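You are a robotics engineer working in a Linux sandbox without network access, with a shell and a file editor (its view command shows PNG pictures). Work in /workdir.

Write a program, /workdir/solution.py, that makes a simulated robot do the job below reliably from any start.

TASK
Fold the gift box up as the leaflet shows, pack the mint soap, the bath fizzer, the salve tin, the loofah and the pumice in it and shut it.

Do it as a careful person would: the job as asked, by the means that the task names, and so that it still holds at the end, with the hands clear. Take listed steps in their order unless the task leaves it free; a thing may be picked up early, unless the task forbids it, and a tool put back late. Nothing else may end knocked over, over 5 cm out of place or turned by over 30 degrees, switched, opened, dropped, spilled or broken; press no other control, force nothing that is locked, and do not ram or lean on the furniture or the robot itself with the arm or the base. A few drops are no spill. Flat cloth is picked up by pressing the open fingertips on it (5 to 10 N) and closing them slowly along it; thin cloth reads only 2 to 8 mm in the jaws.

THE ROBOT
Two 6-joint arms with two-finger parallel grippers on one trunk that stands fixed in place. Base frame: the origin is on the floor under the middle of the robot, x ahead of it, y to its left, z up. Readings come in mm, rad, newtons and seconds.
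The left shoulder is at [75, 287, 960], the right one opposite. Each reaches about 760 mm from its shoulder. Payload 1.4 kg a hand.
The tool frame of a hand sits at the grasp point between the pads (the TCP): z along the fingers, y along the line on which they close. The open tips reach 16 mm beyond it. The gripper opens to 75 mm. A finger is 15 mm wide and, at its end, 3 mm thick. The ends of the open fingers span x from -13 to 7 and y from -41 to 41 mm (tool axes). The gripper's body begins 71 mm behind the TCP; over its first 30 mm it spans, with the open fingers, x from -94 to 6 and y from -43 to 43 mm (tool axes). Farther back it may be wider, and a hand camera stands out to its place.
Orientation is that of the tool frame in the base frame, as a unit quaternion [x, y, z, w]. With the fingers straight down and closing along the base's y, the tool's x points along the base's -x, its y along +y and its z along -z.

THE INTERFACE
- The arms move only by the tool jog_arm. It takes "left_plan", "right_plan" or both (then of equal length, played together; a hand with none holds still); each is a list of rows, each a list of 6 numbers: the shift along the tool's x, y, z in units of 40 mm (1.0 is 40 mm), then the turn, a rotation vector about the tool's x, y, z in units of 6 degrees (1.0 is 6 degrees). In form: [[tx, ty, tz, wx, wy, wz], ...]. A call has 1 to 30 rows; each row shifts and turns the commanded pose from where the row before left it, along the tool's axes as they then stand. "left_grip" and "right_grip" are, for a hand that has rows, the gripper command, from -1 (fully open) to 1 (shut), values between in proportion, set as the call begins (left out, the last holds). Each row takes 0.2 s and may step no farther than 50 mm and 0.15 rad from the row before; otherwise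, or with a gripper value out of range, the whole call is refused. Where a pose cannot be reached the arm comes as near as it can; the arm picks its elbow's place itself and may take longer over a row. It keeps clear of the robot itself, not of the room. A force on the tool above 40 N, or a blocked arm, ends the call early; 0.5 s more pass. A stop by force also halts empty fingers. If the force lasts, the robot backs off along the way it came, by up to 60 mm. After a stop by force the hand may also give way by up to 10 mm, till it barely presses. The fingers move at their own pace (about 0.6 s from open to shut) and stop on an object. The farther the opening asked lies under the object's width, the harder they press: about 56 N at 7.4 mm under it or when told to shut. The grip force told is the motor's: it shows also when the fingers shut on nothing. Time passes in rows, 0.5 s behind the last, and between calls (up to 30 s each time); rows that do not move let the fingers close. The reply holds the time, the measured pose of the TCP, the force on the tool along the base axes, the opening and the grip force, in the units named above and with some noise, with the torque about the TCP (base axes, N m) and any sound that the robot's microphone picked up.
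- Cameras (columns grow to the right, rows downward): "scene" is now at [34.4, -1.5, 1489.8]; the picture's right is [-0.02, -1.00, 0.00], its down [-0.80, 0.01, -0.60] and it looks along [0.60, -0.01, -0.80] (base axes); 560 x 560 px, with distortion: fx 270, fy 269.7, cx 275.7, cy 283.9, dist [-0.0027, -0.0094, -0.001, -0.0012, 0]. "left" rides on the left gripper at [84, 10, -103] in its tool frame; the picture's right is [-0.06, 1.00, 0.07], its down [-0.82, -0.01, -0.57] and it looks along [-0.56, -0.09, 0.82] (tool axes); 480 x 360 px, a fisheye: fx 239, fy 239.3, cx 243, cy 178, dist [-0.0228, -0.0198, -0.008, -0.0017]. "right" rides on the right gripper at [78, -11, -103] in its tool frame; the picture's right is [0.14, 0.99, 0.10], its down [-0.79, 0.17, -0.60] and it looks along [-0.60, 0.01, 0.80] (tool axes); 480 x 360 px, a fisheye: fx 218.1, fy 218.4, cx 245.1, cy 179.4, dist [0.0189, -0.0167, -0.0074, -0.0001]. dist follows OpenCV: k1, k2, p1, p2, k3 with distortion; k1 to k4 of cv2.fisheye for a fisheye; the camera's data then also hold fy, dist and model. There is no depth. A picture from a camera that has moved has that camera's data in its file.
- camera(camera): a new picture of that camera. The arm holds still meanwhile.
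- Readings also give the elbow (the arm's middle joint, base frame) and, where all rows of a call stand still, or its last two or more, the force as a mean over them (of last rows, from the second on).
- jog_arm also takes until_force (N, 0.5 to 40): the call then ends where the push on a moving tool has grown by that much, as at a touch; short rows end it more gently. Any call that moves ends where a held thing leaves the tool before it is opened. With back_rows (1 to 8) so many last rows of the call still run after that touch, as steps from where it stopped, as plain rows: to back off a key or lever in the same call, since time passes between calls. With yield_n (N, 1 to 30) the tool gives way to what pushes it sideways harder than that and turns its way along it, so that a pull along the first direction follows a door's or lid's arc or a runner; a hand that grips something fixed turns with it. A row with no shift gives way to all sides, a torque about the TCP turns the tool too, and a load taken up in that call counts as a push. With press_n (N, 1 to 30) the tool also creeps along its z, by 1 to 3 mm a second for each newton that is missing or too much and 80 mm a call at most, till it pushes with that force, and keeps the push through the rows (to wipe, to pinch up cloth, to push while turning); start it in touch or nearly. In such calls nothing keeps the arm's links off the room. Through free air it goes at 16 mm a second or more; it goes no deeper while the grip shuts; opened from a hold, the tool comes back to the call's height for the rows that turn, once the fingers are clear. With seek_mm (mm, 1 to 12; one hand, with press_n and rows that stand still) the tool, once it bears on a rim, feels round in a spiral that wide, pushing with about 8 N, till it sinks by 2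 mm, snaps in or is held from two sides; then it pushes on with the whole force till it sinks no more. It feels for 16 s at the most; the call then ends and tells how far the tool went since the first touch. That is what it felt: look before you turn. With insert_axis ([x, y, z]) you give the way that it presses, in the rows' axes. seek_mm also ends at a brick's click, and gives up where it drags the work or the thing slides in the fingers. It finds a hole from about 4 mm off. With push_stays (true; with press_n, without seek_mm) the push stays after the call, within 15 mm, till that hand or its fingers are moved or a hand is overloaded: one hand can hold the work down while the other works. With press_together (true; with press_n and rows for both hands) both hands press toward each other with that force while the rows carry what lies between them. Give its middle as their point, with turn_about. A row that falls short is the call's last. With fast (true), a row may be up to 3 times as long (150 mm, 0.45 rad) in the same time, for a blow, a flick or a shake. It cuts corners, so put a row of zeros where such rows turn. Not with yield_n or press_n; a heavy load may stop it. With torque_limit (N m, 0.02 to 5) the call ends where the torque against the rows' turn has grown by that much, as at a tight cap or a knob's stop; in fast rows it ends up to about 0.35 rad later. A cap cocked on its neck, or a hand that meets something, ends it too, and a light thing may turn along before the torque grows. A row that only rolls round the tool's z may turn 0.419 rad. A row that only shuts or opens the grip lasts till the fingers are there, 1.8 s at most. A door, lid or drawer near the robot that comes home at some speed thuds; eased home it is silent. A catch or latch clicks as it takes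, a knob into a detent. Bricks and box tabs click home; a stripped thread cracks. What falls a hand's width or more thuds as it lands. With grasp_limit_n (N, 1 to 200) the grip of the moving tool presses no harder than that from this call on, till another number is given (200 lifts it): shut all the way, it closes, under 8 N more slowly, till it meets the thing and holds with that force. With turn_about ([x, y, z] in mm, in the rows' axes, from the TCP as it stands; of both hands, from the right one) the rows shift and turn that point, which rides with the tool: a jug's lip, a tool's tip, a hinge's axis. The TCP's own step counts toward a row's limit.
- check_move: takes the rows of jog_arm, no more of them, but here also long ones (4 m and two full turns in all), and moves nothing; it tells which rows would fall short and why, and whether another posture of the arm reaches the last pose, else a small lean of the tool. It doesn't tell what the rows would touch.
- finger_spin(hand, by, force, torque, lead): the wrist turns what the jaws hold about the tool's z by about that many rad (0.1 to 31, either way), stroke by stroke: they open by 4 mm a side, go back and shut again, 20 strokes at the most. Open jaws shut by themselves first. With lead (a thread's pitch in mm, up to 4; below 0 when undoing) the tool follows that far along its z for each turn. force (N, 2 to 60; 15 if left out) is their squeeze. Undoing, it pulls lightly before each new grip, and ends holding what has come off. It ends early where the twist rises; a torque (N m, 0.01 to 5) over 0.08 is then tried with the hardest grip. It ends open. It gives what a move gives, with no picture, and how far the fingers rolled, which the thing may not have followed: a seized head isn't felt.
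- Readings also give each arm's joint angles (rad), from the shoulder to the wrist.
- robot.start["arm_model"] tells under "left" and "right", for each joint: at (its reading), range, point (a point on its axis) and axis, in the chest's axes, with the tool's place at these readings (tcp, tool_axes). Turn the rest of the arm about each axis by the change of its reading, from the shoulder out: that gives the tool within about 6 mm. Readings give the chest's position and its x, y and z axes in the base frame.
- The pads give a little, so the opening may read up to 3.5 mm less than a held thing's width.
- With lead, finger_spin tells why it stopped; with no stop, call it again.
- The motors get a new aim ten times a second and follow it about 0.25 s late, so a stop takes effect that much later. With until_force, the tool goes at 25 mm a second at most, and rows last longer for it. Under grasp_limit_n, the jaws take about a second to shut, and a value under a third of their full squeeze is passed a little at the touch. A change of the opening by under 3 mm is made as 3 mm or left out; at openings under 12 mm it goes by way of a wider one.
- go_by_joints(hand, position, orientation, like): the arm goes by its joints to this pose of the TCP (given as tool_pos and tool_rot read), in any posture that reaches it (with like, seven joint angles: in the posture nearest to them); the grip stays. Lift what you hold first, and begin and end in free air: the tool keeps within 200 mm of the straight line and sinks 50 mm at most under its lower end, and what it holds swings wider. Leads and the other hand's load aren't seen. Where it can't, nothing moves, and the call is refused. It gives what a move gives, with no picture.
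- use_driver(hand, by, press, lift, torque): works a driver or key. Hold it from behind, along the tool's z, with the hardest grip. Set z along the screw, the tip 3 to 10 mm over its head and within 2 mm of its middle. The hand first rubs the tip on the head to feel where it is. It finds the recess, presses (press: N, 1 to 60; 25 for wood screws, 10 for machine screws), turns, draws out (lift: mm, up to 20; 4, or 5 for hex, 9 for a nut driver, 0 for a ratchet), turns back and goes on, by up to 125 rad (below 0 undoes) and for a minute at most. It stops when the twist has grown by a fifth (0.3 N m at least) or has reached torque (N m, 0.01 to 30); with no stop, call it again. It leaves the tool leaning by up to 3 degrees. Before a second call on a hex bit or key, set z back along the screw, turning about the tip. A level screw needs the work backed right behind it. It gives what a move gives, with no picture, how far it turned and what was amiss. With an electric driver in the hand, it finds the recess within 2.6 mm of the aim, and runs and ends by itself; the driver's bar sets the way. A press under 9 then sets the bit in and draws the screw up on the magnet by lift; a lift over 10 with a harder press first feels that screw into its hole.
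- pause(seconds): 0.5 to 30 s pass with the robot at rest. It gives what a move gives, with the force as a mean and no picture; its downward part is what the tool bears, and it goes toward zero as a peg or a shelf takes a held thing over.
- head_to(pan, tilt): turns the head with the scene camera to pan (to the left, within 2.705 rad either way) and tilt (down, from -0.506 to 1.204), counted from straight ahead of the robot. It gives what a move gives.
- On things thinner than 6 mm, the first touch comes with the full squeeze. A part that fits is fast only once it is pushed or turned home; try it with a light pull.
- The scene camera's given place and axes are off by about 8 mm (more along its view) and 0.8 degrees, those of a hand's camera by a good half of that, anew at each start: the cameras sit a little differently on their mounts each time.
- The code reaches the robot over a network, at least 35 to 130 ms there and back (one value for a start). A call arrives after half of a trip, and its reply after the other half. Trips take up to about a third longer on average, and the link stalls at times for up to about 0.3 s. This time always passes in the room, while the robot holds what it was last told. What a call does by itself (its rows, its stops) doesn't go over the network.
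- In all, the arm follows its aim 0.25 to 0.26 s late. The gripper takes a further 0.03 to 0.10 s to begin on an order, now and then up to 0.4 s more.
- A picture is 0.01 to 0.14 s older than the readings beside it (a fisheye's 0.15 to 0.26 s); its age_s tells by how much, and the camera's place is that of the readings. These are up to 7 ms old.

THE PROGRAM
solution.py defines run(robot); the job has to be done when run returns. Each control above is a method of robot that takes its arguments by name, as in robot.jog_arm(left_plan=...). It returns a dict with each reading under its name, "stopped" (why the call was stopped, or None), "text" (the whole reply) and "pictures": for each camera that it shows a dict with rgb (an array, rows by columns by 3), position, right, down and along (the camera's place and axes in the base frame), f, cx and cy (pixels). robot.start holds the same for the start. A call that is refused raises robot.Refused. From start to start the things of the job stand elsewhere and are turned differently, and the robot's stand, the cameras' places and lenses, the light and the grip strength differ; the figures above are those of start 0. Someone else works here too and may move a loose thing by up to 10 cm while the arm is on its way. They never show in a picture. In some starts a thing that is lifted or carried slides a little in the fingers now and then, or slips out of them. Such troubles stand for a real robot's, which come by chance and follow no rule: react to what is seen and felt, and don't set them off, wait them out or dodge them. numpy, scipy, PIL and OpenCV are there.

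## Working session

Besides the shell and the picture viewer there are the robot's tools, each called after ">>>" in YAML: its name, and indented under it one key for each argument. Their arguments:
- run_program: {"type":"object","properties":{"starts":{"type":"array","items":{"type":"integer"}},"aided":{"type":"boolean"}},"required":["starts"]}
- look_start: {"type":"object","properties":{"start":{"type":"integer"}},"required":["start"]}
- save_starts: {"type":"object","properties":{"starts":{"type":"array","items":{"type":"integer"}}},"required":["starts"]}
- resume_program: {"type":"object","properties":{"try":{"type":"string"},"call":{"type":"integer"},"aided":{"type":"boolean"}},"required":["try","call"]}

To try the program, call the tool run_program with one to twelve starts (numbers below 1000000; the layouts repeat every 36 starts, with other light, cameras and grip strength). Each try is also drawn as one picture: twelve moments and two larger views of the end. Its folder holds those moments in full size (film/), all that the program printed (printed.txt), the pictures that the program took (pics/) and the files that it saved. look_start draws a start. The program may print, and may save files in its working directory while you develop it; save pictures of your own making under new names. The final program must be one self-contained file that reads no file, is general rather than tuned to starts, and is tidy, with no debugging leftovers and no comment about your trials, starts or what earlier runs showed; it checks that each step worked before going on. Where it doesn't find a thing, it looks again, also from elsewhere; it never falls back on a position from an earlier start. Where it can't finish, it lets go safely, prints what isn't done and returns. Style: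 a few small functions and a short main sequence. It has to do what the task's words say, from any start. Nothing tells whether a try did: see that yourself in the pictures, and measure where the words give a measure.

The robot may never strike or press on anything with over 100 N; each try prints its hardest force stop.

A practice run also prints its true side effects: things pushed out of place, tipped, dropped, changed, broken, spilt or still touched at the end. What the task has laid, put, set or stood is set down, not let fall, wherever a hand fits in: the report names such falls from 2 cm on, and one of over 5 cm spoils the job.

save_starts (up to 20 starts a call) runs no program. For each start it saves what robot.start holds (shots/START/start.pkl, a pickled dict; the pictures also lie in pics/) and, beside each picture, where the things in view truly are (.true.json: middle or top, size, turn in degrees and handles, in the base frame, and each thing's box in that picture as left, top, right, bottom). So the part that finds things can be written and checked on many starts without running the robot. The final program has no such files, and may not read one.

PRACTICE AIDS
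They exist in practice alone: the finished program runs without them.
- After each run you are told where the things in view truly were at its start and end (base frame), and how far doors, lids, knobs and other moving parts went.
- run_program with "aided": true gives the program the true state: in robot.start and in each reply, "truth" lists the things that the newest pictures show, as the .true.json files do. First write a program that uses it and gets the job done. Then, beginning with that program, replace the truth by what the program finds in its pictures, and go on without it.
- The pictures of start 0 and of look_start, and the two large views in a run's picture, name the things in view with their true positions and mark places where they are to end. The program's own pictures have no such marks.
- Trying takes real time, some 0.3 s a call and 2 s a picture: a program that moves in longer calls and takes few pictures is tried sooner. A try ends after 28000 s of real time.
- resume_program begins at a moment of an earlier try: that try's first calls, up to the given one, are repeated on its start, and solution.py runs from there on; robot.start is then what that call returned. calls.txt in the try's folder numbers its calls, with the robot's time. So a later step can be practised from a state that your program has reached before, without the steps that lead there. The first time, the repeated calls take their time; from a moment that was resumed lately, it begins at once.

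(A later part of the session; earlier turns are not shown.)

```bash
cd /workdir; cat dev/kin.py dev/vis.py
```

```text
import re
from collections import Counter, namedtuple
from copy import deepcopy
from functools import partial
from itertools import product

import cv2
import numpy as np
from numpy.lib.stride_tricks import sliding_window_view
from scipy.optimize import least_squares
from scipy.spatial.transform import Rotation as Rot

SIDE = {"left": 1.0, "right": -1.0}
OTHER = {"left": "right", "right": "left"}
JOINT_RANGE = np.array([[-2.583, 3.019], [-1.536, 2.059], [0.035, 3.054],
                        [-1.536, 1.536], [0.035, 3.107], [-2.059, 2.059]])
UPPER_ARM, FOREARM, FOREARM_BEND = 264.0, np.hypot(245, 60), np.arctan2(60, 245)
HAND_PARTS = np.array([[84, 0, -104, 30], [30, 0, -135, 22], [-44, 0, -122, 36], [-44, 0, -166, 42], [-15, 0, -30, 24],
                       [-78, 28, -88, 20], [-78, -28, -88, 20], [-10, 28, -88, 20], [-10, -28, -88, 20]], float)
ARM_RADII = np.r_[65, 60, 50, 45, 45, 48, 45, HAND_PARTS[:, 3]]
SHOULDER = {hand: np.array([60, 300 * side, 960]) for hand, side in SIDE.items()}
WRIST = np.array([44.0, 0, 166.3])
STIFFNESS = np.array([80, 80, 80, 10, 10, 10]) * 1000.0
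PLATE_FRONT, PLATE_TOP = 165.0, 900.0
DOWN = np.diag([-1.0, 1.0, -1.0])


def vec(*values):
    return np.array(values, float)


def unit(v):
    return np.asarray(v, float) / np.linalg.norm(v)


def sin(degrees):
    return np.sin(np.radians(degrees))


def cos(degrees):
    return np.cos(np.radians(degrees))


def turn(axis, degrees):
    """Rotation matrix about a named axis or a vector."""
    axis = np.eye(3)["xyz".index(axis)] if isinstance(axis, str) else unit(axis)
    return cv2.Rodrigues(axis * np.radians(degrees))[0]


def joints_for(hand, p, R):
    """The six joint angles that put the tool at a pose (or at each of many), or stretch the arm toward it."""
    side = SIDE[hand]
    x, y, z = np.moveaxis(p - R @ WRIST - SHOULDER[hand], -1, 0)
    azimuth = np.arctan2(y, x)
    c, s = np.cos(azimuth)[..., None], np.sin(azimuth)[..., None]
    ahead, aside = c * R[..., 0, :] + s * R[..., 1, :], c * R[..., 1, :] - s * R[..., 0, :]
    pitch = np.arctan2(-R[..., 2, 2], ahead[..., 2])
    yaw, roll = np.arcsin(np.clip(aside[..., 2], -1, 1)), np.arctan2(aside[..., 0], aside[..., 1])
    out, up = np.hypot(x, y) - 20 - 74 * np.cos(pitch), z + 74 * np.sin(pitch)
    cosine = (out ** 2 + up ** 2 - UPPER_ARM ** 2 - FOREARM ** 2) / (2 * UPPER_ARM * FOREARM)
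    bend = np.arccos(np.clip(cosine, -1, 1))
    shoulder = np.arctan2(out, up) - np.arctan2(FOREARM * np.sin(bend), UPPER_ARM + FOREARM * np.cos(bend))
    elbow = bend + FOREARM_BEND - np.maximum(cosine - 1, 0)
    return np.stack([-side * azimuth, shoulder, elbow, pitch - shoulder - elbow + np.pi / 2,
                     np.pi / 2 + side * yaw, -side * roll], -1)


def hand_balls(p, R):
    return HAND_PARTS[:, :3] @ np.swapaxes(R, -1, -2) + p[..., None, :]


def off_plate(p, R):
    """How far the hand's parts keep from the robot's own mounting plate."""
    parts = hand_balls(p, R)
    return np.maximum(parts[..., 0] - PLATE_FRONT, parts[..., 2] - PLATE_TOP) - HAND_PARTS[:, 3]


def margins(hand, p, R):
    """What is left at a pose to each joint's limit (degrees) and to the plate (mm)."""
    q = joints_for(hand, p, R)
    return np.concatenate([np.degrees(q - JOINT_RANGE[:, 0]), np.degrees(JOINT_RANGE[:, 1] - q),
                           np.degrees(q[..., 2:3] - 0.5), off_plate(p, R)], -1)


def slack(hand, p, R):
    return margins(hand, p, R).min(-1)


def arm_balls(hand, p, R):
    """The middles of balls that cover the forearm and the hand."""
    q = np.moveaxis(joints_for(hand, p, R), -1, 0)[..., None]
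    fore, pitch, swing = q[1] + q[2] - FOREARM_BEND, q[1] + q[2] + q[3] - np.pi / 2, -SIDE[hand] * q[0]
    along, motor = FOREARM * vec(0, 0.2, 0.4, 0.6, 0.8, 1, 1), vec(0, 0, 0, 0, 0, 0, 92)
    out = 20 + UPPER_ARM * np.sin(q[1]) + along * np.sin(fore) + motor * np.cos(pitch - 0.74)
    up = UPPER_ARM * np.cos(q[1]) + along * np.cos(fore) - motor * np.sin(pitch - 0.74)
    forearm = np.stack([out * np.cos(swing), out * np.sin(swing), up], -1) + SHOULDER[hand]
    return np.concatenate([forearm, hand_balls(p, R)], -2)


def gap(one, other):
    """The clearance between the balls of two arms."""
    apart = np.linalg.norm(one[..., None, :] - other[..., None, :, :], axis=-1)
    return (apart - ARM_RADII[:, None] - ARM_RADII).min((-1, -2))


def pose_for(hand, q):
    """The tool's pose at six joint angles, or at each of many sets."""
    side, q = SIDE[hand], q.T
    fore, pitch, swing = q[1] + q[2] - FOREARM_BEND, q[1] + q[2] + q[3] - np.pi / 2, -side * q[0]
    out = 20 + UPPER_ARM * np.sin(q[1]) + FOREARM * np.sin(fore) + 74 * np.cos(pitch)
    up = UPPER_ARM * np.cos(q[1]) + FOREARM * np.cos(fore) - 74 * np.sin(pitch)
    R = Rot.from_euler("ZYZ", vec(swing, pitch, side * (q[4] - np.pi / 2)).T)
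    R = (R * Rot.from_euler("XY", vec(-side * q[5], 0 * pitch + np.pi / 2).T)).as_matrix()
    return SHOULDER[hand] + vec(out * np.cos(swing), out * np.sin(swing), up).T + R @ WRIST, R


def flexed(hand, q, force, point=vec(0, 0, 0), torque=vec(0, 0, 0)):
    """The joint angles to ask of the soft arm so that, held at q, a point of its tool pushes with a force."""
    (p, R), work = pose_for(hand, q), []
    for step in np.eye(6) * 1e-5:
        p1, R1 = pose_for(hand, q + step)
        swing = Rot.from_matrix(R1 @ np.swapaxes(R, -1, -2)).as_rotvec()
        work.append(((p1 - p + (R1 - R) @ point) * force + swing * torque).sum(-1))
    return q + np.transpose(work) / 1e-5 / STIFFNESS
CARD = 3.0
EDGE_NOISE = 1.5
PLAY = [0.15, 0.12, 0.12, 0.3, 0.3, 0.3]


def mirrored(half):
    return list(half) + [(u, -v) for u, v in reversed(half)]


def box_panels():
    """name: (parent, a point of the hinge, its axis, outline), all on the flat blank.

    The box's frame has its origin on the table under the middle of the floor,
    u from the front wall to the lid, v to the left and w up.
    """
    panels = {
        "floor": (None, None, None, mirrored([(-76.5, 96.5), (76.5, 96.5)])),
        "front": ("floor", (-76.5, 0), (0, 1), mirrored([(-126, 98), (-76.5, 98)])),
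        "top": ("front", (-126, 0), (0, 1), mirrored([(-132.5, 94.5), (-126, 94.5)])),
        "inner": ("top", (-132.5, 0), (0, 1), mirrored(
            [(-178.6, 35), (-181.8, 37), (-181.8, 69), (-178.6, 71), (-178.6, 91), (-132.5, 94.5)])),
        "back": ("floor", (76.5, 0), (0, -1), mirrored([(76.5, 97), (126, 97)])),
        "lid": ("back", (126, 0), (0, -1), mirrored([(126, 91.5), (268.5, 91.5)])),
        "flap": ("lid", (268.5, 0), (0, -1), mirrored([(268.5, 87), (309, 75)])),
    }
    for name, s in SIDE.items():
        def on_side(points):
            return [(u, s * v) for u, v in points][::int(s)]
        panels[name + " side"] = ("floor", (0, 96.5 * s), (s, 0), on_side(
            [(-73.2, 96.5), (-73.2, 146), (73.2, 146), (73.2, 96.5)]))
        panels[name + " front ear"] = (name + " side", (-73.2, 0), (0, 1), on_side(
            [(-132, 100), (-132, 134), (-114, 144.3), (-73.2, 144.3), (-73.2, 100)]))
        panels[name + " back ear"] = (name + " side", (73.2, 0), (0, -1), on_side(
            [(73.2, 99.5), (73.2, 144), (110, 144), (128.2, 133), (128.2, 99.5)]))
        panels[name + " wing"] = ("lid", (0, 91.5 * s), (s, 0), on_side(
            [(131, 91.5), (134, 102), (142, 112), (156, 123), (177, 132.3), (246, 132.3), (262, 91.5)]))
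    return panels


PANELS = box_panels()
FOLDS = list(PANELS)[1:]


def panel_frames(folds):
    """For each panel the (R, t) that takes flat points to their places at these fold angles."""
    frames = {"floor": (np.eye(3), np.zeros(3))}
    for name, (parent, point, axis, _) in PANELS.items():
        if parent:
            R, t = frames[parent]
            hinge, own = vec(*point, CARD / 2), turn(vec(*axis, 0), folds.get(name, 0.0))
            frames[name] = (R @ own, R @ (hinge - own @ hinge) + t)
    return frames


def rim_samples(spacing=7.0):
    """Points along the panels' outlines: panel index, place and direction."""
    samples = []
    for index, (_, _, _, outline) in enumerate(PANELS.values()):
        for a, b in zip(outline, outline[1:] + outline[:1]):
            a, b = vec(*a, CARD / 2), vec(*b, CARD / 2)
            count = int(np.linalg.norm(b - a) / spacing)
            for k in range(count):
                samples.append((index, a + (b - a) * (k + 0.5) / count, unit(b - a)))
    return [np.array(column) for column in zip(*samples)]


RIM_PANEL, RIM_POINT, RIM_ALONG = rim_samples()


def disc(radius):
    return cv2.getStructuringElement(cv2.MORPH_ELLIPSE, (2 * radius + 1, 2 * radius + 1))


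def finger_edges(opening):
    """For each finger, points on its four edges in the tool's frame."""
    z = np.arange(16.0, -60, -6)
    thickness = np.interp(-z, (-16, 8, 28, 48), (3, 5.5, 14, 23))
    finger = np.concatenate([np.c_[x, opening / 2 + y, z] for x in (6 + 0 * z, z - 21) for y in (0 * z, thickness)])
    return np.array([finger, finger * (1, -1, 1)])


class View:
    """One picture with its lens; mount is the camera's given place on its hand, or else in the base frame."""

    def __init__(self, name, picture, tool=None, opening=0):
        self.name, self.lens = name, picture
        self.rgb = picture["rgb"].astype(np.float32)
        R = Rot.from_matrix(np.array([picture[k] for k in ("right", "down", "along")]).T).as_matrix()
        self.mount = (R, vec(*picture["position"]))
        self.hidden = np.zeros(self.rgb.shape[:2], np.uint8)
        if tool:
            self.mount = (tool[1].T @ R, tool[1].T @ (self.mount[1] - tool[0]))
            self.joints = joints_for(name, *tool)
            for finger in finger_edges(opening):
                corners = self.pixels((finger - self.mount[1]) @ self.mount[0]).astype(np.int32)
                cv2.fillConvexPoly(self.hidden, cv2.convexHull(corners), 1)
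            self.hidden = cv2.dilate(self.hidden, disc(6))

    def pixels(self, X):
        """Pixels of points that are given in the camera's axes."""
        lens, d = self.lens, self.lens["dist"]
        if lens["model"] == "fisheye":
            radius = np.hypot(X[..., 0], X[..., 1]) + 1e-9
            angle = np.arctan2(radius, X[..., 2])
            t = np.minimum(angle, 1.25) ** 2
            scale = angle * (1 + t * (d[0] + t * (d[1] + t * (d[2] + t * d[3])))) / radius
            x, y = X[..., 0] * scale, X[..., 1] * scale
        else:
            depth = np.maximum(X[..., 2], 1.0)
            a, b = X[..., 0] / depth, X[..., 1] / depth
            r = np.minimum(a * a + b * b, 3.0)
            scale = 1 + r * (d[0] + r * (d[1] + r * d[4]))
            x = a * scale + 2 * d[2] * a * b + d[3] * (r + 2 * a * a)
            y = b * scale + d[2] * (r + 2 * b * b) + 2 * d[3] * a * b
        return np.stack([lens["f"] * x + lens["cx"], lens["fy"] * y + lens["cy"]], -1)


def sample(image, pixels):
    flat = pixels.reshape(len(pixels), -1, 2).astype(np.float32)
    values = cv2.remap(image, flat[..., 0], flat[..., 1], cv2.INTER_LINEAR)
    return values.reshape(pixels.shape[:-1] + image.shape[2:])


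def placed(folds, panel, points):
    frames = list(panel_frames(folds).values())
    R, t = np.array([f[0] for f in frames]), np.array([f[1] for f in frames])
    return np.einsum("nij,nj->ni", R[panel], points) + t[panel]


def silhouette(view, R, t, folds):
    """The rim points on the box's outline in a picture, where R and t take box points to the camera."""
    height, width = view.rgb.shape[:2]
    mask = np.zeros((2 * height, 2 * width), np.uint8)
    for (_, _, _, outline), (Rp, tp) in zip(PANELS.values(), panel_frames(folds).values()):
        ring = np.array([np.linspace(vec(*a, CARD / 2), vec(*b, CARD / 2), 8)
                         for a, b in zip(outline, outline[1:] + outline[:1])]).reshape(-1, 3)
        cv2.fillPoly(mask, [np.round(2 * view.pixels((ring @ Rp.T + tp) @ R.T + t)).astype(np.int32)], 255)

    middle, further = (view.pixels(placed(folds, RIM_PANEL, points) @ R.T + t) for points in (RIM_POINT, RIM_POINT + RIM_ALONG))
    length = np.linalg.norm(further - middle, axis=1, keepdims=True) + 1e-9
    normal, steps = (further - middle)[:, ::-1] * vec(1, -1) / length, vec(1.5, 3, 5)[:, None]
    ahead, behind = (sample(mask, 2 * (middle[:, None] + s * steps * normal[:, None])) > 127 for s in (1, -1))
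    normal *= np.where(ahead.all(1), -1, 1)[:, None]
    keep = (ahead.all(1) & ~behind.any(1)) | (behind.all(1) & ~ahead.any(1))
    keep &= (length[:, 0] > 0.12) & (middle > 4).all(1) & (middle < vec(width - 5, height - 5)).all(1)
    keep &= sample(view.hidden, middle[None])[0] == 0
    return RIM_PANEL[keep], RIM_POINT[keep], normal[keep]


def hue_of(colours):
    """The hue from red (0) to yellow (1), and where there is light or colour enough to tell it."""
    red, green, blue = np.moveaxis(colours, -1, 0)
    chroma = abs(red - np.minimum(green, blue))
    return (green - blue) / (chroma + 5), (chroma > 14) | (red > 190)


def edge_offsets(view, pixels, normal, reach):
    """How far along each normal the card's edge lies in the picture, how clear it is, and whether no finger hides it.

    In light and in shade the card is less yellow than the wood; the whole change of colour then places the edge exactly.
    """
    window = 2 * int(3 + reach / 4)
    steps = np.arange(-2 * reach - window, 2 * reach + window + 1) / 2
    across = normal[:, ::-1] * vec(1, -1)
    line = pixels[:, None] + steps[:, None] * normal[:, None]
    colours = np.mean([sample(view.rgb, line + k * across[:, None]) for k in range(-3, 4)], 0)
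    hue, lit = hue_of(colours)
    card, wood = max(np.percentile(hue[:, :window], 40), -0.05), np.percentile(hue[:, -window:], 60)
    contrast = np.interp(wood - card, (0.08, 0.36, 1.0), (0.08, 0.36, 0.66))
    cardlike = np.where(lit, np.clip(1 - (hue - card) / contrast, 0.15, 0.85), 0.5)
    before, after = (sliding_window_view(cardlike, window, 1)[:, part].mean(-1) for part in (slice(-window - 1), slice(window + 1, None)))
    score = np.minimum(before - 0.5, 0.5 - after) + (before - after) / 2
    best = np.argmax(score * (1 - 0.3 * (steps[window:-window] / reach) ** 2), 1)
    rows, at = np.arange(len(best)), best + window
    near = colours[rows[:, None], at[:, None] + np.arange(-5, 6)]
    change = (np.diff(near, axis=1) ** 2).sum(-1) ** 2 + 1e-6
    fine = change @ np.arange(-2.25, 2.3, 0.5) / change.sum(1)
    return steps[at] + fine, np.clip(3 * score[rows, best] - 0.5, 0, 1), lit[:, len(steps) // 2 + vec(-6, 0, 6).astype(int)].all(1)


def fit_outline(view, model, start, reaches):
    """Fit model(z) -> (R, t, folds) to the box's outline, where z is standard normal beforehand.

    Gives z, what the picture tells about it (an information matrix) and the share of the outline that was met.
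    """
    z = start.copy()
    for reach in reaches:
        panel, points, normal = silhouette(view, *model(z))
        if len(points) < 12:
            return z, None, 0.0

        def shown(values):
            R, t, folds = model(values)
            return view.pixels(placed(folds, panel, points) @ R.T + t)

        pixels = shown(z)
        offsets, clear, lit = edge_offsets(view, pixels, normal, reach)
        J = np.array([((shown(z + d) - pixels) * normal).sum(1) / 0.01 for d in 0.01 * np.eye(len(z))]).T
        change = np.zeros(len(z))
        for scale in reach * vec(1.5, 0.9, 0.6, 0.45, 0.3, 0.3):
            weight = clear / (1 + ((offsets - J @ change) / scale) ** 2) ** 2 / ((0.3 * reach) ** 2 + EDGE_NOISE ** 2)
            information = J.T @ (J * weight[:, None])
            change = np.linalg.solve(information + np.eye(len(z)), J.T @ (weight * offsets) - z)
        z = z + change
    met = (clear > 0.3) & (np.abs(offsets - J @ change) < (2.6 if view.name in SIDE else 1.6))
    return z, information, met.sum() / max((lit | met).sum(), 0.6 * len(met), 12)


def nudged(R, t, x):
    """A frame shifted by x[:3] (mm) and turned by x[3:6] (degrees) in its own axes."""
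    return R @ Rot.from_rotvec(np.radians(x[3:6])).as_matrix(), t + R @ x[:3]


def fingertip(view, guess):
    """The pixel of the point of the dark finger near a guess, or None against a dark ground."""
    grid = np.stack(np.meshgrid(np.arange(-26, 26, 0.25), np.arange(-26, 30, 0.25)), -1) + guess
    red = sample(view.rgb[..., 0], grid)
    bright, dark = np.percentile(red[:100], 30), np.percentile(red, 4)
    if bright < 2.5 * dark + 20:
        return None
    _, labels, stats, _ = cv2.connectedComponentsWithStats((red < (bright + dark) / 2).astype(np.uint8))
    finger = 1 + np.argmax(stats[1:, 4])
    top = stats[finger, 1]
    if top == 0 or top + stats[finger, 3] < len(red):
        return None
    columns = np.nonzero(labels[top:top + 8] == finger)[1]
    return vec(grid[0, columns, 0].mean(), grid[top, 0, 1])


class Belief:
    """A Kalman filter over the box's place and folds and the errors of the arms and cameras."""

    def __init__(self):
        spreads = {"box": [15, 15, 8, 3], "scene mount": [5, 5, 12, 0.7, 0.7, 0.7]}
        for hand in SIDE:
            spreads[hand + " joints"] = [1, 1, 1, 2.2, 2.2, 3.2]
            spreads[hand + " play"] = PLAY
            spreads[hand + " foot"] = [6, 6, 2]
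            spreads[hand + " mount"] = [2.6, 2.6, 7, 0.4, 0.4, 0.4]
        spreads.update({name: [0.0] for name in FOLDS})
        ends = np.cumsum([len(s) for s in spreads.values()])
        self.at = {name: np.arange(end - len(s), end) for (name, s), end in zip(spreads.items(), ends)}
        self.mean = np.zeros(ends[-1])
        self.cov = np.diag(np.concatenate(list(spreads.values())) ** 2.0)

    def get(self, name, x=None):
        return (self.mean if x is None else x)[self.at[name]]

    def reset(self, name, value, spread):
        at = self.at[name]
        self.mean[at], self.cov[at], self.cov[:, at] = value, 0, 0
        self.cov[at, at] = np.square(spread)

    def expect(self, folds):
        """Take the likely (angle, spread) of some panels."""
        for name, (angle, spread) in folds.items():
            self.reset(name, angle, spread)

    def loosen(self, name, spread):
        self.cov[self.at[name], self.at[name]] += np.square(spread)

    def folds(self, x=None):
        return {name: self.get(name, x)[0] for name in FOLDS}

    def box(self, x=None):
        place = self.get("box", x)
        return turn("z", place[3]), place[:3]

    def joint_error(self, hand, x=None):
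        return np.radians(self.get(hand + " joints", x) + self.get(hand + " play", x))

    def tool(self, hand, q, x=None):
        """Where the tool truly is at these joint readings."""
        p, R = pose_for(hand, q + self.joint_error(hand, x))
        return p + self.get(hand + " foot", x), R

    def camera(self, view, x=None):
        """Where the camera truly was for a picture."""
        R, p = nudged(*view.mount, self.get(view.name + " mount", x))
        if view.name not in SIDE:
            return R, p
        tool_p, tool_R = self.tool(view.name, view.joints, x)
        return tool_R @ R, tool_p + tool_R @ p

    def observe(self, predict, seen, noise):
        """Take in a measurement that predict(x) foretells, unless it is far off."""
        expected = predict(self.mean)
        H = np.array([(predict(self.mean + d) - expected) / 1e-3 for d in 1e-3 * np.eye(len(self.mean))]).T
        inverse = np.linalg.inv(H @ self.cov @ H.T + noise ** 2 * np.eye(len(H)))
        if (seen - expected) @ inverse @ (seen - expected) > 25:
            return False
        gain = self.cov @ H.T @ inverse
        self.mean, self.cov = self.mean + gain @ (seen - expected), self.cov - gain @ H @ self.cov
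        return True

    def see_fingers(self, view, opening):
        """Place the hand's camera by the two fingertips in its picture."""
        tips = np.array([[6.0, s * (opening / 2 + 1.6), 16.0] for s in (-1, 1)])

        def predict(x):
            R, p = nudged(*view.mount, self.get(view.name + " mount", x))
            return view.pixels((tips - p) @ R).ravel()

        found = [fingertip(view, guess) for guess in predict(self.mean).reshape(2, 2)]
        return all(tip is not None for tip in found) and self.observe(predict, np.ravel(found), 0.8)

    def see_box(self, view, enough=0.5):
        """Match the box to a picture; tells the share of its outline that was met."""
        used = np.concatenate([at for name, at in self.at.items()
                               if name == "box" or name in FOLDS or name.startswith(view.name)])
        sizes, axes = np.linalg.eigh(self.cov[np.ix_(used, used)])
        basis = self.cov[:, used] @ axes[:, sizes > 1e-5] / np.sqrt(sizes[sizes > 1e-5])

        def model(z):
            x = self.mean + basis @ z
            (camera_R, camera_p), (box_R, box_p) = self.camera(view, x), self.box(x)
            return camera_R.T @ box_R, camera_R.T @ (box_p - camera_p), self.folds(x)

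        count = basis.shape[1]
        starts = [np.zeros(count)] * 2 + list(np.random.default_rng(0).normal(size=(8, count)))
        best = (None, None, 0.0)
        for k, start in enumerate(starts):
            fit = fit_outline(view, model, start, (20, 13, 8, 5, 3, 3) if k else (8, 5, 3, 3))
            best = fit if fit[2] > best[2] + 0.01 else best
            if best[2] > 0.95 - 0.03 * k:
                break
        z, information, share = best
        if share >= enough:
            gained = np.eye(count) - np.linalg.inv(information + np.eye(count))
            self.mean, self.cov = self.mean + basis @ z, self.cov - basis @ gained @ basis.T
        return share
```

```bash
cd /workdir; cat dev/find.py dev/rig.py
```

```text
CELL = 4.0
MAP = np.stack(np.meshgrid(np.arange(100, 920, CELL), np.arange(-560, 800, CELL), indexing="ij"), -1)
BOARD = np.array(mirrored([(-120, 85), (120, 85)]), float)


def from_above(belief, view, places, height):
    """A picture's colours at (x, y) places of a level plane."""
    R, p = belief.camera(view)
    return sample(view.rgb, view.pixels((np.insert(places, 2, height, -1) - p) @ R))


def slopes(image, blur=1.0):
    smooth = cv2.GaussianBlur(image.astype(np.float32), (0, 0), blur)
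    return np.array(np.gradient(smooth, axis=(0, 1)))


def drawn(outlines, shape, middle, heading):
    """A mask of outlines (mm) that are turned by a heading and laid about a cell."""
    mask = np.zeros(shape, np.uint8)
    for outline in outlines:
        cells = outline @ turn("z", heading)[:2, :2].T / CELL + middle
        cv2.fillPoly(mask, [np.round(16 * cells[:, ::-1]).astype(np.int32)], 1, shift=4)
    return mask


def best_match(image, outlines, headings, allowed=True):
    """The x, y and heading at which outlines best enclose something bright on the map, and how well (up to 1)."""
    seen = slopes(image)
    seen /= np.linalg.norm(seen, axis=0) + 0.01 * (image.mean() + 25)
    best = (None, -1.0)
    for heading in headings:
        shape = slopes(drawn(outlines, (181, 181), 90, heading))
        score = sum(cv2.filter2D(a, -1, b, borderType=cv2.BORDER_CONSTANT) for a, b in zip(seen, shape))
        score *= allowed / np.linalg.norm(shape, axis=0).sum()
        cell = np.unravel_index(score.argmax(), score.shape)
        if score[cell] > best[1]:
            best = (vec(*MAP[cell], heading), score[cell])
    return best


def box_outlines(belief, view):
    """What the box's panels hide of the table from a camera, in the box's frame."""
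    box_R, box_p = belief.box()
    eye = box_R.T @ (belief.camera(view)[1] - box_p)
    outlines = []
    for (_, _, _, outline), (R, t) in zip(PANELS.values(), panel_frames(belief.folds()).values()):
        rays = np.insert(vec(*outline), 2, CARD, 1) @ R.T + t - eye
        outlines.append((eye - rays * eye[2] / rays[:, 2:])[:, :2])
    return outlines


def find_box(belief, view, folds, lost):
    """Match the box with such folds to a scene picture, near its last place or else farther off.

    Gives the share of the outline that was met and the belief that goes with it.
    """
    near = deepcopy(belief)
    near.expect(folds)
    near.loosen("box", (12, 12, 0, 3))
    far, share = deepcopy(near), near.see_box(view)
    if share > 0.8:
        return share, near
    x, y, height, heading = far.get("box")
    colours, (sweep, reach) = from_above(far, view, MAP, height), (180, 450) if lost else (60, 160)
    (x, y, heading), _ = best_match(colours[..., 2] - 0.4 * colours[..., 1], box_outlines(far, view),
                                    heading + np.arange(-sweep, sweep, 3), np.linalg.norm(MAP - (x, y), axis=-1) < reach)
    far.mean[far.at["box"]] = x, y, height, heading
    return max((share, near), (far.see_box(view) - 0.05, far), key=lambda match: match[0])


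def ear_clearness(belief, view, name, angles):
    """How clearly a picture shows the cut top edge of an ear at each of some angles."""
    (camera_R, camera_p), (box_R, box_p) = belief.camera(view), belief.box()
    contrast = np.linalg.norm(slopes(np.log(view.rgb[..., 1] + 30), 0.7), axis=0).clip(max=0.12)
    edge = np.linspace((85, 144, CARD / 2), (112, 144, CARD / 2), 12) * (*np.sign(PANELS[name][3][0]), 1)
    edges = np.array([edge @ R.T + t for R, t in (panel_frames({**belief.folds(), name: angle})[name] for angle in angles)])
    return sample(contrast, view.pixels((edges @ box_R.T + box_p - camera_p) @ camera_R)).mean(1)


def ear_angle(belief, views, name, likely):
    """An ear's angle; a tucked ear is no part of the box's outline, so it is found by its own edge."""
    angles = np.arange(-24, 106, 2)
    clearness = sum(ear_clearness(belief, view, name, angles) for view in views)
    return angles[np.argmax(clearness * np.where(abs(angles - likely) < 16, 1.15, 1))]


def bare_wood(colours, box):
    """Masks of the table's bare wood and of the things on it; the wood is known by its colour round the box."""
    near, red = cv2.dilate(box, disc(4)), colours[..., 0]
    around = (cv2.dilate(box, disc(12)) > near) & (red > 0.6 * np.median(red[box > 0]))
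    warmth = cv2.GaussianBlur(np.log((red + 30) / (colours[..., 2] + 30)), (0, 0), 1)
    usual, bright = np.median(warmth[around]), np.median(red[around])
    sharp = np.linalg.norm(slopes(np.log(colours + 30), 0.8), axis=0).max(-1) > 0.05
    other = (warmth < usual - 0.05 - 0.35 * abs(usual)) | (red < 0.45 * bright) | sharp
    other = cv2.morphologyEx(other.astype(np.uint8) & (1 - near), cv2.MORPH_CLOSE, disc(4))
    _, regions, stats, _ = cv2.connectedComponentsWithStats(other)
    things = other & (stats[regions, cv2.CC_STAT_AREA] > 400)
    wood = cv2.morphologyEx((1 - things) & (red > 0.7 * bright) & (1 - near), cv2.MORPH_OPEN, disc(4))
    _, regions = cv2.connectedComponents(wood | near)
    return wood & (regions == np.median(regions[box > 0])), things


def hull(mask):
    return cv2.fillConvexPoly(0 * mask, cv2.convexHull(cv2.findNonZero(mask)), 1)


class Table:
    """What a scene picture tells of the room round the box: the table's top, the things on it and the treats' board."""

    def __init__(self, belief, view):
        x, y, height, heading = belief.get("box")
        colours = from_above(belief, view, MAP, height)
        box = self.mask(box_outlines(belief, view), (x, y, heading))
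        wood, things = bare_wood(colours, box)
        self.board = None
        self.find_board(belief, view)
        things &= (cv2.erode(hull(wood), disc(4)) > 0) | (MAP[..., 0] > 450)
        things = cv2.morphologyEx(things, cv2.MORPH_OPEN, disc(2)) | self.mask([BOARD], self.board)
        top = hull(wood | self.mask([vec(*PANELS["floor"][3])], (x, y, heading)))
        self.inside, self.clear = (CELL * cv2.distanceTransform(a, cv2.DIST_L2, 5) for a in (top, 1 - things))

    def find_board(self, belief, view):
        """The board is the dark oblong under the treats, or near where it last lay."""
        level = belief.get("box")[2] + BOARD_HEIGHT
        if self.board is None:
            treats = spot_treats(belief, view, vec(420, -60, level), 380, 2)[:TREAT_COUNT]
            self.board = np.median([treat.place for treat in treats], 0)
        near = np.linalg.norm(MAP - self.board[:2], axis=-1) < 115
        self.board, _ = best_match(255 - from_above(belief, view, MAP, level)[..., 0], [BOARD], range(0, 180, 3), near)

    @staticmethod
    def mask(outlines, place):
        return drawn(outlines, MAP.shape[:2], (vec(*place[:2]) - MAP[0, 0]) / CELL, place[2])

    @staticmethod
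    def least(image, points, stations):
        """The lowest value of a map under points of the box, for each station (x, y, heading) of the box."""
        R, p = station_frames(stations, 0)
        cells = np.round(((points @ np.swapaxes(R, 1, 2) + p[:, None])[..., :2] - MAP[0, 0]) / CELL).astype(int)
        cells = np.clip(cells, 0, np.array(image.shape) - 1)
        return image[cells[..., 0], cells[..., 1]].min(1)


def station_frames(stations, height):
    R = Rot.from_rotvec(np.radians(stations[:, 2:]) * vec(0, 0, 1)).as_matrix()
    return R, np.insert(stations[:, :2], 2, height, 1)


TREAT_COUNT = 5
TREAT_HEIGHT, BOARD_HEIGHT = 22.0, 9.0
TREAT_SHAPES = [(0, size, size) for size in (41, 44, 47, 51, 55)]
TREAT_SHAPES += [(heading, *size) for heading in range(0, 180, 10) for size in ((53, 35), (58, 38), (63, 42))]


class Treat:
    """A round or oblong thing; place is the middle of its underside."""

    def __init__(self, place, heading, length, width, score=1.0):
        self.place, self.heading, self.length, self.width, self.score = vec(*place), heading, length, width, score

    def room(self, points):
        """How far points lie beside it."""
        d = (points - self.place) @ turn("z", self.heading)
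        return np.hypot(np.maximum(abs(d[..., 0]) - (self.length - self.width) / 2, 0), d[..., 1]) - self.width / 2


def edge_field(image, faint):
    """The directions of an image's edges as complex numbers of doubled angle, so that light and dark do not matter."""
    down, across = slopes(image, 0.8)
    slope = np.atleast_3d(down + 1j * across)
    return (slope ** 2).sum(-1) / ((abs(slope) ** 2).sum(-1) + faint ** 2)


def treat_outline(heading, length, width):
    angles, squareness = np.arange(0, 360, 10), 1 if length == width else 0.72
    ring = np.c_[cos(angles), sin(angles)]
    return (np.sign(ring) * abs(ring) ** squareness * (length / 2, width / 2)) @ turn("z", heading)[:2, :2].T


def rim_field(points, cell):
    """The edge field of the hull of points."""
    half = int(48 / cell)
    corners = np.round(4 * (points[:, ::-1] / cell + half) + 1.5).astype(np.int32)
    mask = cv2.fillConvexPoly(np.zeros((8 * half + 4,) * 2, np.float32), cv2.convexHull(corners), 1)
    rim = edge_field(cv2.resize(mask, None, fx=0.25, fy=0.25, interpolation=cv2.INTER_AREA), 1)
    return rim / abs(rim).sum()


def stands_out(belief, view, treat):
    """The share of a treat's surroundings that differs from it in colour."""
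    ring = treat_outline(treat.heading, treat.length, treat.width)
    inside, outside = np.log(30 + from_above(belief, view, treat.place[:2] + vec(0.6 * ring, 1.3 * ring), treat.place[2] + TREAT_HEIGHT))
    return np.mean(abs(outside - np.median(inside, 0)).max(1) > 0.1)


def spot_treats(belief, view, middle, reach, cell=1.5):
    """The treats that a picture shows within reach of a point of the level they lie on, the clearest first."""
    steps = np.arange(-reach - 44, reach + 44, cell)
    grid = np.stack(np.meshgrid(steps, steps, indexing="ij"), -1) + middle[:2]
    edges = edge_field(np.log(from_above(belief, view, grid, middle[2] + TREAT_HEIGHT / 2) + 30), 0.012 * cell)
    ray = middle - belief.camera(view)[1]
    slant, scores = -0.4 * TREAT_HEIGHT * ray[:2] / ray[2], []
    for shape in TREAT_SHAPES:
        ring = treat_outline(*shape)
        rim = (rim_field(ring + slant, cell) + rim_field(np.r_[ring + slant, ring - slant], cell)) / 2
        scores.append(cv2.filter2D(edges.real, -1, rim.real) + cv2.filter2D(edges.imag, -1, rim.imag))
    best, shapes, treats = np.max(scores, 0), np.argmax(scores, 0), []
    best[abs(grid - middle[:2]).max(-1) > reach] = 0
    while best.max() > 0.35:
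        at = np.unravel_index(best.argmax(), best.shape)
        treats.append(Treat((*grid[at], middle[2]), *TREAT_SHAPES[shapes[at]]))
        treats[-1].score = best[at] * stands_out(belief, view, treats[-1])
        best[np.linalg.norm(grid - grid[at], axis=-1) < 36] = 0
    return sorted(treats, key=lambda treat: -treat.score)


TIP = vec(0, 0, 16)
OPEN, SHUT = 75.0, 0.0
GAZES = [(0.2, 1.1), (0.7, 1.0), (-0.3, 1.0)]


def hand_turn(yaw=0.0, ahead=0.0, aside=0.0):
    """A tool orientation: fingers down, then leant ahead and to the left, then turned about the vertical."""
    return turn("z", yaw) @ turn("x", aside) @ turn("y", -ahead) @ DOWN


class Aim:
    """Where a point of the tool is to be, how the tool is turned there and the force it is to push with."""

    def __init__(self, place, R, force=(0, 0, 0), point=TIP):
        self.place, self.R, self.force, self.point = vec(*place), R, vec(*force), vec(*point)

    def within(self, R, p):
        return Aim(R @ self.place + p, R @ self.R, R @ self.force, self.point)

    def pose(self, R, p):
        """The tool's pose for this aim in a frame, or in each of many."""
        return R @ (self.place - self.R @ self.point) + p, R @ self.R

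    def shifted(self, *shift):
        return Aim(self.place + shift, self.R, self.force, self.point)

    def toward(self, other, share):
        place = self.place + self.R @ (other.point - self.point)
        swing = Rot.from_rotvec(share * Rot.from_matrix(other.R @ self.R.T).as_rotvec()).as_matrix()
        return Aim(place + share * (other.place - place), swing @ self.R,
                   self.force + share * (other.force - self.force), other.point)


class Stopped(Exception):
    """A motion could not be carried through."""


class Unfinished(Exception):
    """The job cannot go on."""


class Rig:
    """The robot, moved by true places and forces."""

    def __init__(self, robot):
        self.robot, self.reading, self.belief = robot, robot.start, Belief()
        self.command, self.aim, self.asked = {}, {}, dict.fromkeys(SIDE, OPEN)
        self.trim = {hand: np.zeros(6) for hand in SIDE}
        self.heard, self.tries = "", Counter()
        self.table, self.gaze, self.doubted = None, None, False
        for hand in SIDE:
            self.take_over(hand)

    def read_pose(self, hand):
        return vec(*self.reading[hand + "_tool_pos"]), Rot.from_quat(self.reading[hand + "_tool_rot"]).as_matrix()

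    def joints(self, hand):
        return joints_for(hand, *self.read_pose(hand))

    def opening(self, hand):
        return self.reading[hand + "_gripper_width"]

    def take_over(self, hand):
        """Go on from where the arm stands."""
        push = -vec(*self.reading[hand + "_ft_force"])
        loaded = np.linalg.norm(push) > 6
        self.command[hand] = self.felt_command(hand) if loaded else self.read_pose(hand)
        self.aim[hand] = Aim(*self.belief.tool(hand, self.joints(hand)), push * loaded, (0, 0, 0))

    def felt_command(self, hand):
        """The pose that the motors are pulling toward, going by their torques."""
        force, torque = (-vec(*self.reading[hand + key]) for key in ("_ft_force", "_wrist_torque"))
        return pose_for(hand, flexed(hand, self.joints(hand), force, torque=1000 * torque))

    def joints_at(self, hand, aim):
        p = aim.place - aim.R @ aim.point - self.belief.get(hand + " foot")
        return joints_for(hand, p, aim.R) - self.belief.joint_error(hand)

    def eased(self, hand, aim):
        """The aim with its orientation changed as little as the arm needs to get there."""
        def turned(x):
            return cv2.Rodrigues(x)[0] @ aim.R

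        def faults(x):
            q = self.joints_at(hand, Aim(aim.place, turned(x), point=aim.point))
            left = np.r_[margins(hand, aim.place - turned(x) @ aim.point, turned(x)), 118 - abs(np.degrees(q[5]))]
            return np.r_[x * vec(3, 3, 2), np.minimum(left - 7, 0)]

        if not faults(np.zeros(3)).any():
            return aim
        return Aim(aim.place, turned(least_squares(faults, np.zeros(3), x_scale=0.2, max_nfev=60).x), aim.force, aim.point)

    def command_for(self, hand, aim):
        """The pose to command so that the soft arm, held at the aim, pushes with its force."""
        q = self.joints_at(hand, aim)
        if aim.force.any():
            q = flexed(hand, q, aim.force, aim.point)
        return pose_for(hand, np.clip(q + self.trim[hand], JOINT_RANGE[:, 0] + 0.03, JOINT_RANGE[:, 1] - 0.03))

    def row_to(self, hand, aim):
        (p, R), (to_p, to_R) = self.command[hand], self.command_for(hand, aim)
        shift, swing = R.T @ (to_p - p), Rot.from_matrix(R.T @ to_R).as_rotvec()
        shift, swing = shift / max(1, np.linalg.norm(shift) / 48), swing / max(1, np.linalg.norm(swing) / 0.148)
        self.command[hand] = (p + R @ shift, R @ Rot.from_rotvec(swing).as_matrix())
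        return np.r_[shift / 40, np.degrees(swing) / 6].tolist()

    def row_count(self, hand, aim, speed):
        (p, R), (to_p, to_R) = self.command[hand], self.command_for(hand, aim)
        return max(np.linalg.norm(to_p - p) / (0.2 * speed), Rot.from_matrix(R.T @ to_R).magnitude() / min(0.12, speed / 650))

    def move(self, paths, speed=150, grip=None, frame=None, **options):
        """Lead the hands through their aims (in the box's frame), in step; tells whether nothing stopped them."""
        frame = frame or self.belief.box()
        plans, stages = {hand: [] for hand in paths}, []
        for stage, aims in enumerate(zip(*paths.values())):
            goals = {hand: self.eased(hand, aim.within(*frame)) for hand, aim in zip(paths, aims)}
            count = int(max(self.row_count(hand, goal, speed) for hand, goal in goals.items())) + 1
            stages += [stage] * count
            for hand, goal in goals.items():
                plans[hand] += [self.row_to(hand, self.aim[hand].toward(goal, (k + 1) / count)) for k in range(count)]
                self.aim[hand] = goal
        for hand, opening in (grip or {}).items():
            options.update(self.grip_order(hand, opening))
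        for first in range(0, len(stages), 30):
            part = {hand + "_plan": rows[first:first + 30] for hand, rows in plans.items()}
            if not self.note(self.robot.jog_arm(**part, **options)):
                row = re.search(r"row (\d+)", self.reading["stopped"] or "")
                rest = row and {hand: aims[stages[first + int(row[1]) - 1]:] for hand, aims in paths.items()}
                return bool(rest) and self.move(rest, speed, None, frame, **options)
        return True

    def grip_order(self, hand, opening):
        self.asked[hand] = opening
        return {hand + "_grip": float(np.clip(1 - 2 * opening / OPEN, -1, 1))}

    def note(self, reading):
        """Take in a reply; tells whether the robot still holds the poses that it was sent to."""
        self.reading = reading
        self.heard += str(reading.get("heard", ""))
        lost = [hand for hand in SIDE
                if reading["stopped"] or hand + " hand out of reach" in reading["text"] or self.gave_up_push(hand)]
        for hand in lost:
            self.take_over(hand)
        harmless = any(f"({hand} hand): the held thing left" in str(reading["stopped"]) and self.asked[hand] > 10 for hand in SIDE)
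        if reading["stopped"] and not harmless:
            raise Stopped(reading["stopped"])
        return not lost

    def gave_up_push(self, hand):
        asked, felt = np.linalg.norm(self.aim[hand].force), np.linalg.norm(self.reading[hand + "_ft_force"])
        return asked > 15 and felt < 5 and np.linalg.norm(self.read_pose(hand)[0] - self.command[hand][0]) > 25

    def go(self, hand, *aims, grip=None, **options):
        return self.move({hand: aims}, grip=None if grip is None else {hand: grip}, **options)

    def travel(self, hand, aim, frame=None, **options):
        """Go to an aim through free air, turning the wrist the way that its joints allow."""
        start, goal = self.aim[hand], self.eased(hand, aim.within(*(frame or self.belief.box())))
        q, to_q = (joints_for(hand, a.place - a.R @ a.point, a.R) for a in (start, goal))
        shares = np.linspace(0, 1, int(np.abs(to_q - q).max() / 0.5) + 2)[1:-1]
        way = [Aim(start.toward(goal, k).place, pose_for(hand, q + k * (to_q - q))[1], point=goal.point) for k in shares]
        return self.go(hand, *way, goal, frame=BASE, **options)

    def park(self, hand):
        if np.linalg.norm(self.aim[hand].place - PARK[hand].place) > 5:
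            self.travel(hand, PARK[hand], BASE, speed=220)

    def stay(self, hand, **options):
        return self.go(hand, self.aim[hand], frame=BASE, **options)

    def pause(self, seconds):
        self.note(self.robot.pause(seconds=seconds))

    def grip(self, hand, opening, limit=200):
        """Set the fingers and wait for them."""
        self.note(self.robot.jog_arm(**{hand + "_plan": [[0.0] * 6]}, **self.grip_order(hand, opening), grasp_limit_n=limit))

    def check(self, hand, least, most):
        """Make sure that the fingers hold something of such a width."""
        if not least <= self.opening(hand) <= most:
            raise Stopped("the fingers missed")

    def arrived(self, hand, within):
        p, R = self.belief.tool(hand, self.joints(hand))
        return np.linalg.norm(p + R @ self.aim[hand].point - self.aim[hand].place) < within

    def feel_floor(self, hand):
        """Learn the table's height from a fingertip that is pressing on the card."""
        q, point = self.joints(hand), self.aim[hand].point

        def height(x):
            p, R = self.belief.tool(hand, q, x)
            return (p + R @ point - self.belief.box(x)[1])[2:]

        self.belief.loosen(hand + " foot", (0, 0, 0.7))
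        if not self.belief.observe(height, CARD / 2, 1.2) and height(None)[0] < -15:
            raise Stopped("the card gave way")

    def clicked(self):
        return "click" in self.heard

    def resync(self, hand):
        """In free air: make sure that the robot's commanded pose is the one on record."""
        p, R = self.command[hand]
        try:
            self.note(self.robot.go_by_joints(hand=hand, position=p.tolist(), like=self.reading[hand + "_joint angles"],
                                              orientation=Rot.from_matrix(R).as_quat().tolist()))
        except self.robot.Refused:
            pass

    def settle(self, hand, within=1.5, keep=False):
        """Work off what friction and loads leave between a hand and its aim; with keep, later moves allow for it too."""
        for _ in range(5):
            goal, q = self.joints_at(hand, self.aim[hand]), self.joints(hand)
            if np.linalg.norm(pose_for(hand, goal)[0] - pose_for(hand, q)[0]) < within:
                break
            self.trim[hand] = np.clip(self.trim[hand] + 0.8 * (goal - q), -0.1, 0.1)
            self.stay(hand)
        self.trim[hand] *= keep

    def picture(self, camera):
        self.pause(0.5)
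        picture = self.robot.camera(camera=camera)["pictures"][camera]
        if camera not in SIDE:
            return View(camera, picture)
        view = View(camera, picture, self.read_pose(camera), self.opening(camera))
        self.belief.reset(camera + " play", 0, PLAY)
        if self.opening(camera) > 70:
            self.belief.see_fingers(view, self.opening(camera))
        return view

    def look(self, hand, folds=None):
        """Place the box finely by a hand's camera; tells whether it was recognised."""
        self.belief.expect(folds or {})
        self.belief.loosen("box", (3, 3, 0, 1))
        return self.belief.see_box(self.picture(hand), 0.55) >= 0.55

    def overview(self, outcomes=({},), lost=False):
        """Take the hands out of the way and find the box from the head, folded as one of some outcomes; gives the picture."""
        for hand in SIDE:
            self.park(hand)
        for pan, tilt in GAZES:
            if (pan, tilt) != self.gaze:
                self.gaze = pan, tilt
                self.note(self.robot.head_to(pan=pan, tilt=tilt))
            view = self.picture("scene")
            matches = [find_box(self.belief, view, folds, lost) for folds in outcomes]
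            share, belief = max(matches, key=lambda match: match[0] + 0.06 * (match is matches[0]))
            if share >= 0.5:
                self.belief = belief
                return view
            for name, angle in self.belief.folds().items():
                self.belief.loosen(name, 6 * (angle > 5))
        raise Unfinished("the box is not to be seen")

    def approach(self, hand, aim, opening=OPEN):
        """Come to where a motion begins and see from there how the box lies now."""
        self.travel(hand, aim, grip=opening, speed=220, grasp_limit_n=200)
        self.resync(hand)
        if not self.look(hand) and not self.doubted:
            self.doubted = True
            raise Stopped("the box is not where it was")

    def review(self, close, folds, *others):
        """After a motion, see from the head and in a close picture how the box lies.

        folds gives the likely (angle, spread) of the panels that were worked on; others are less likely outcomes.
        """
        self.doubted = False
        far = self.overview((folds, *others))
        self.belief.loosen("box", (5, 5, 0, 1.5))
        for name, (_, spread) in folds.items():
            self.belief.loosen(name, 0.6 * spread)
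        self.belief.see_box(close)
        for name, (angle, spread) in folds.items():
            if "ear" in name and spread > 10:
                self.belief.reset(name, ear_angle(self.belief, (close, far), name, angle), 3)

    def let_go(self):
        """Open the fingers a little and draw the hands back and up."""
        for hand in SIDE:
            aim = self.aim[hand]
            self.trim[hand] *= 0
            if np.linalg.norm(aim.place - PARK[hand].place) > 60:
                self.grip(hand, self.opening(hand) + 20)
                self.go(hand, Aim(aim.place, aim.R, point=aim.point).shifted(*(vec(0, 0, 60) - 40 * aim.R[:, 2])), frame=BASE)


BASE = (np.eye(3), np.zeros(3))
PARK = {"left": Aim((250, 560, 940), DOWN), "right": Aim((280, -480, 940), DOWN)}
```

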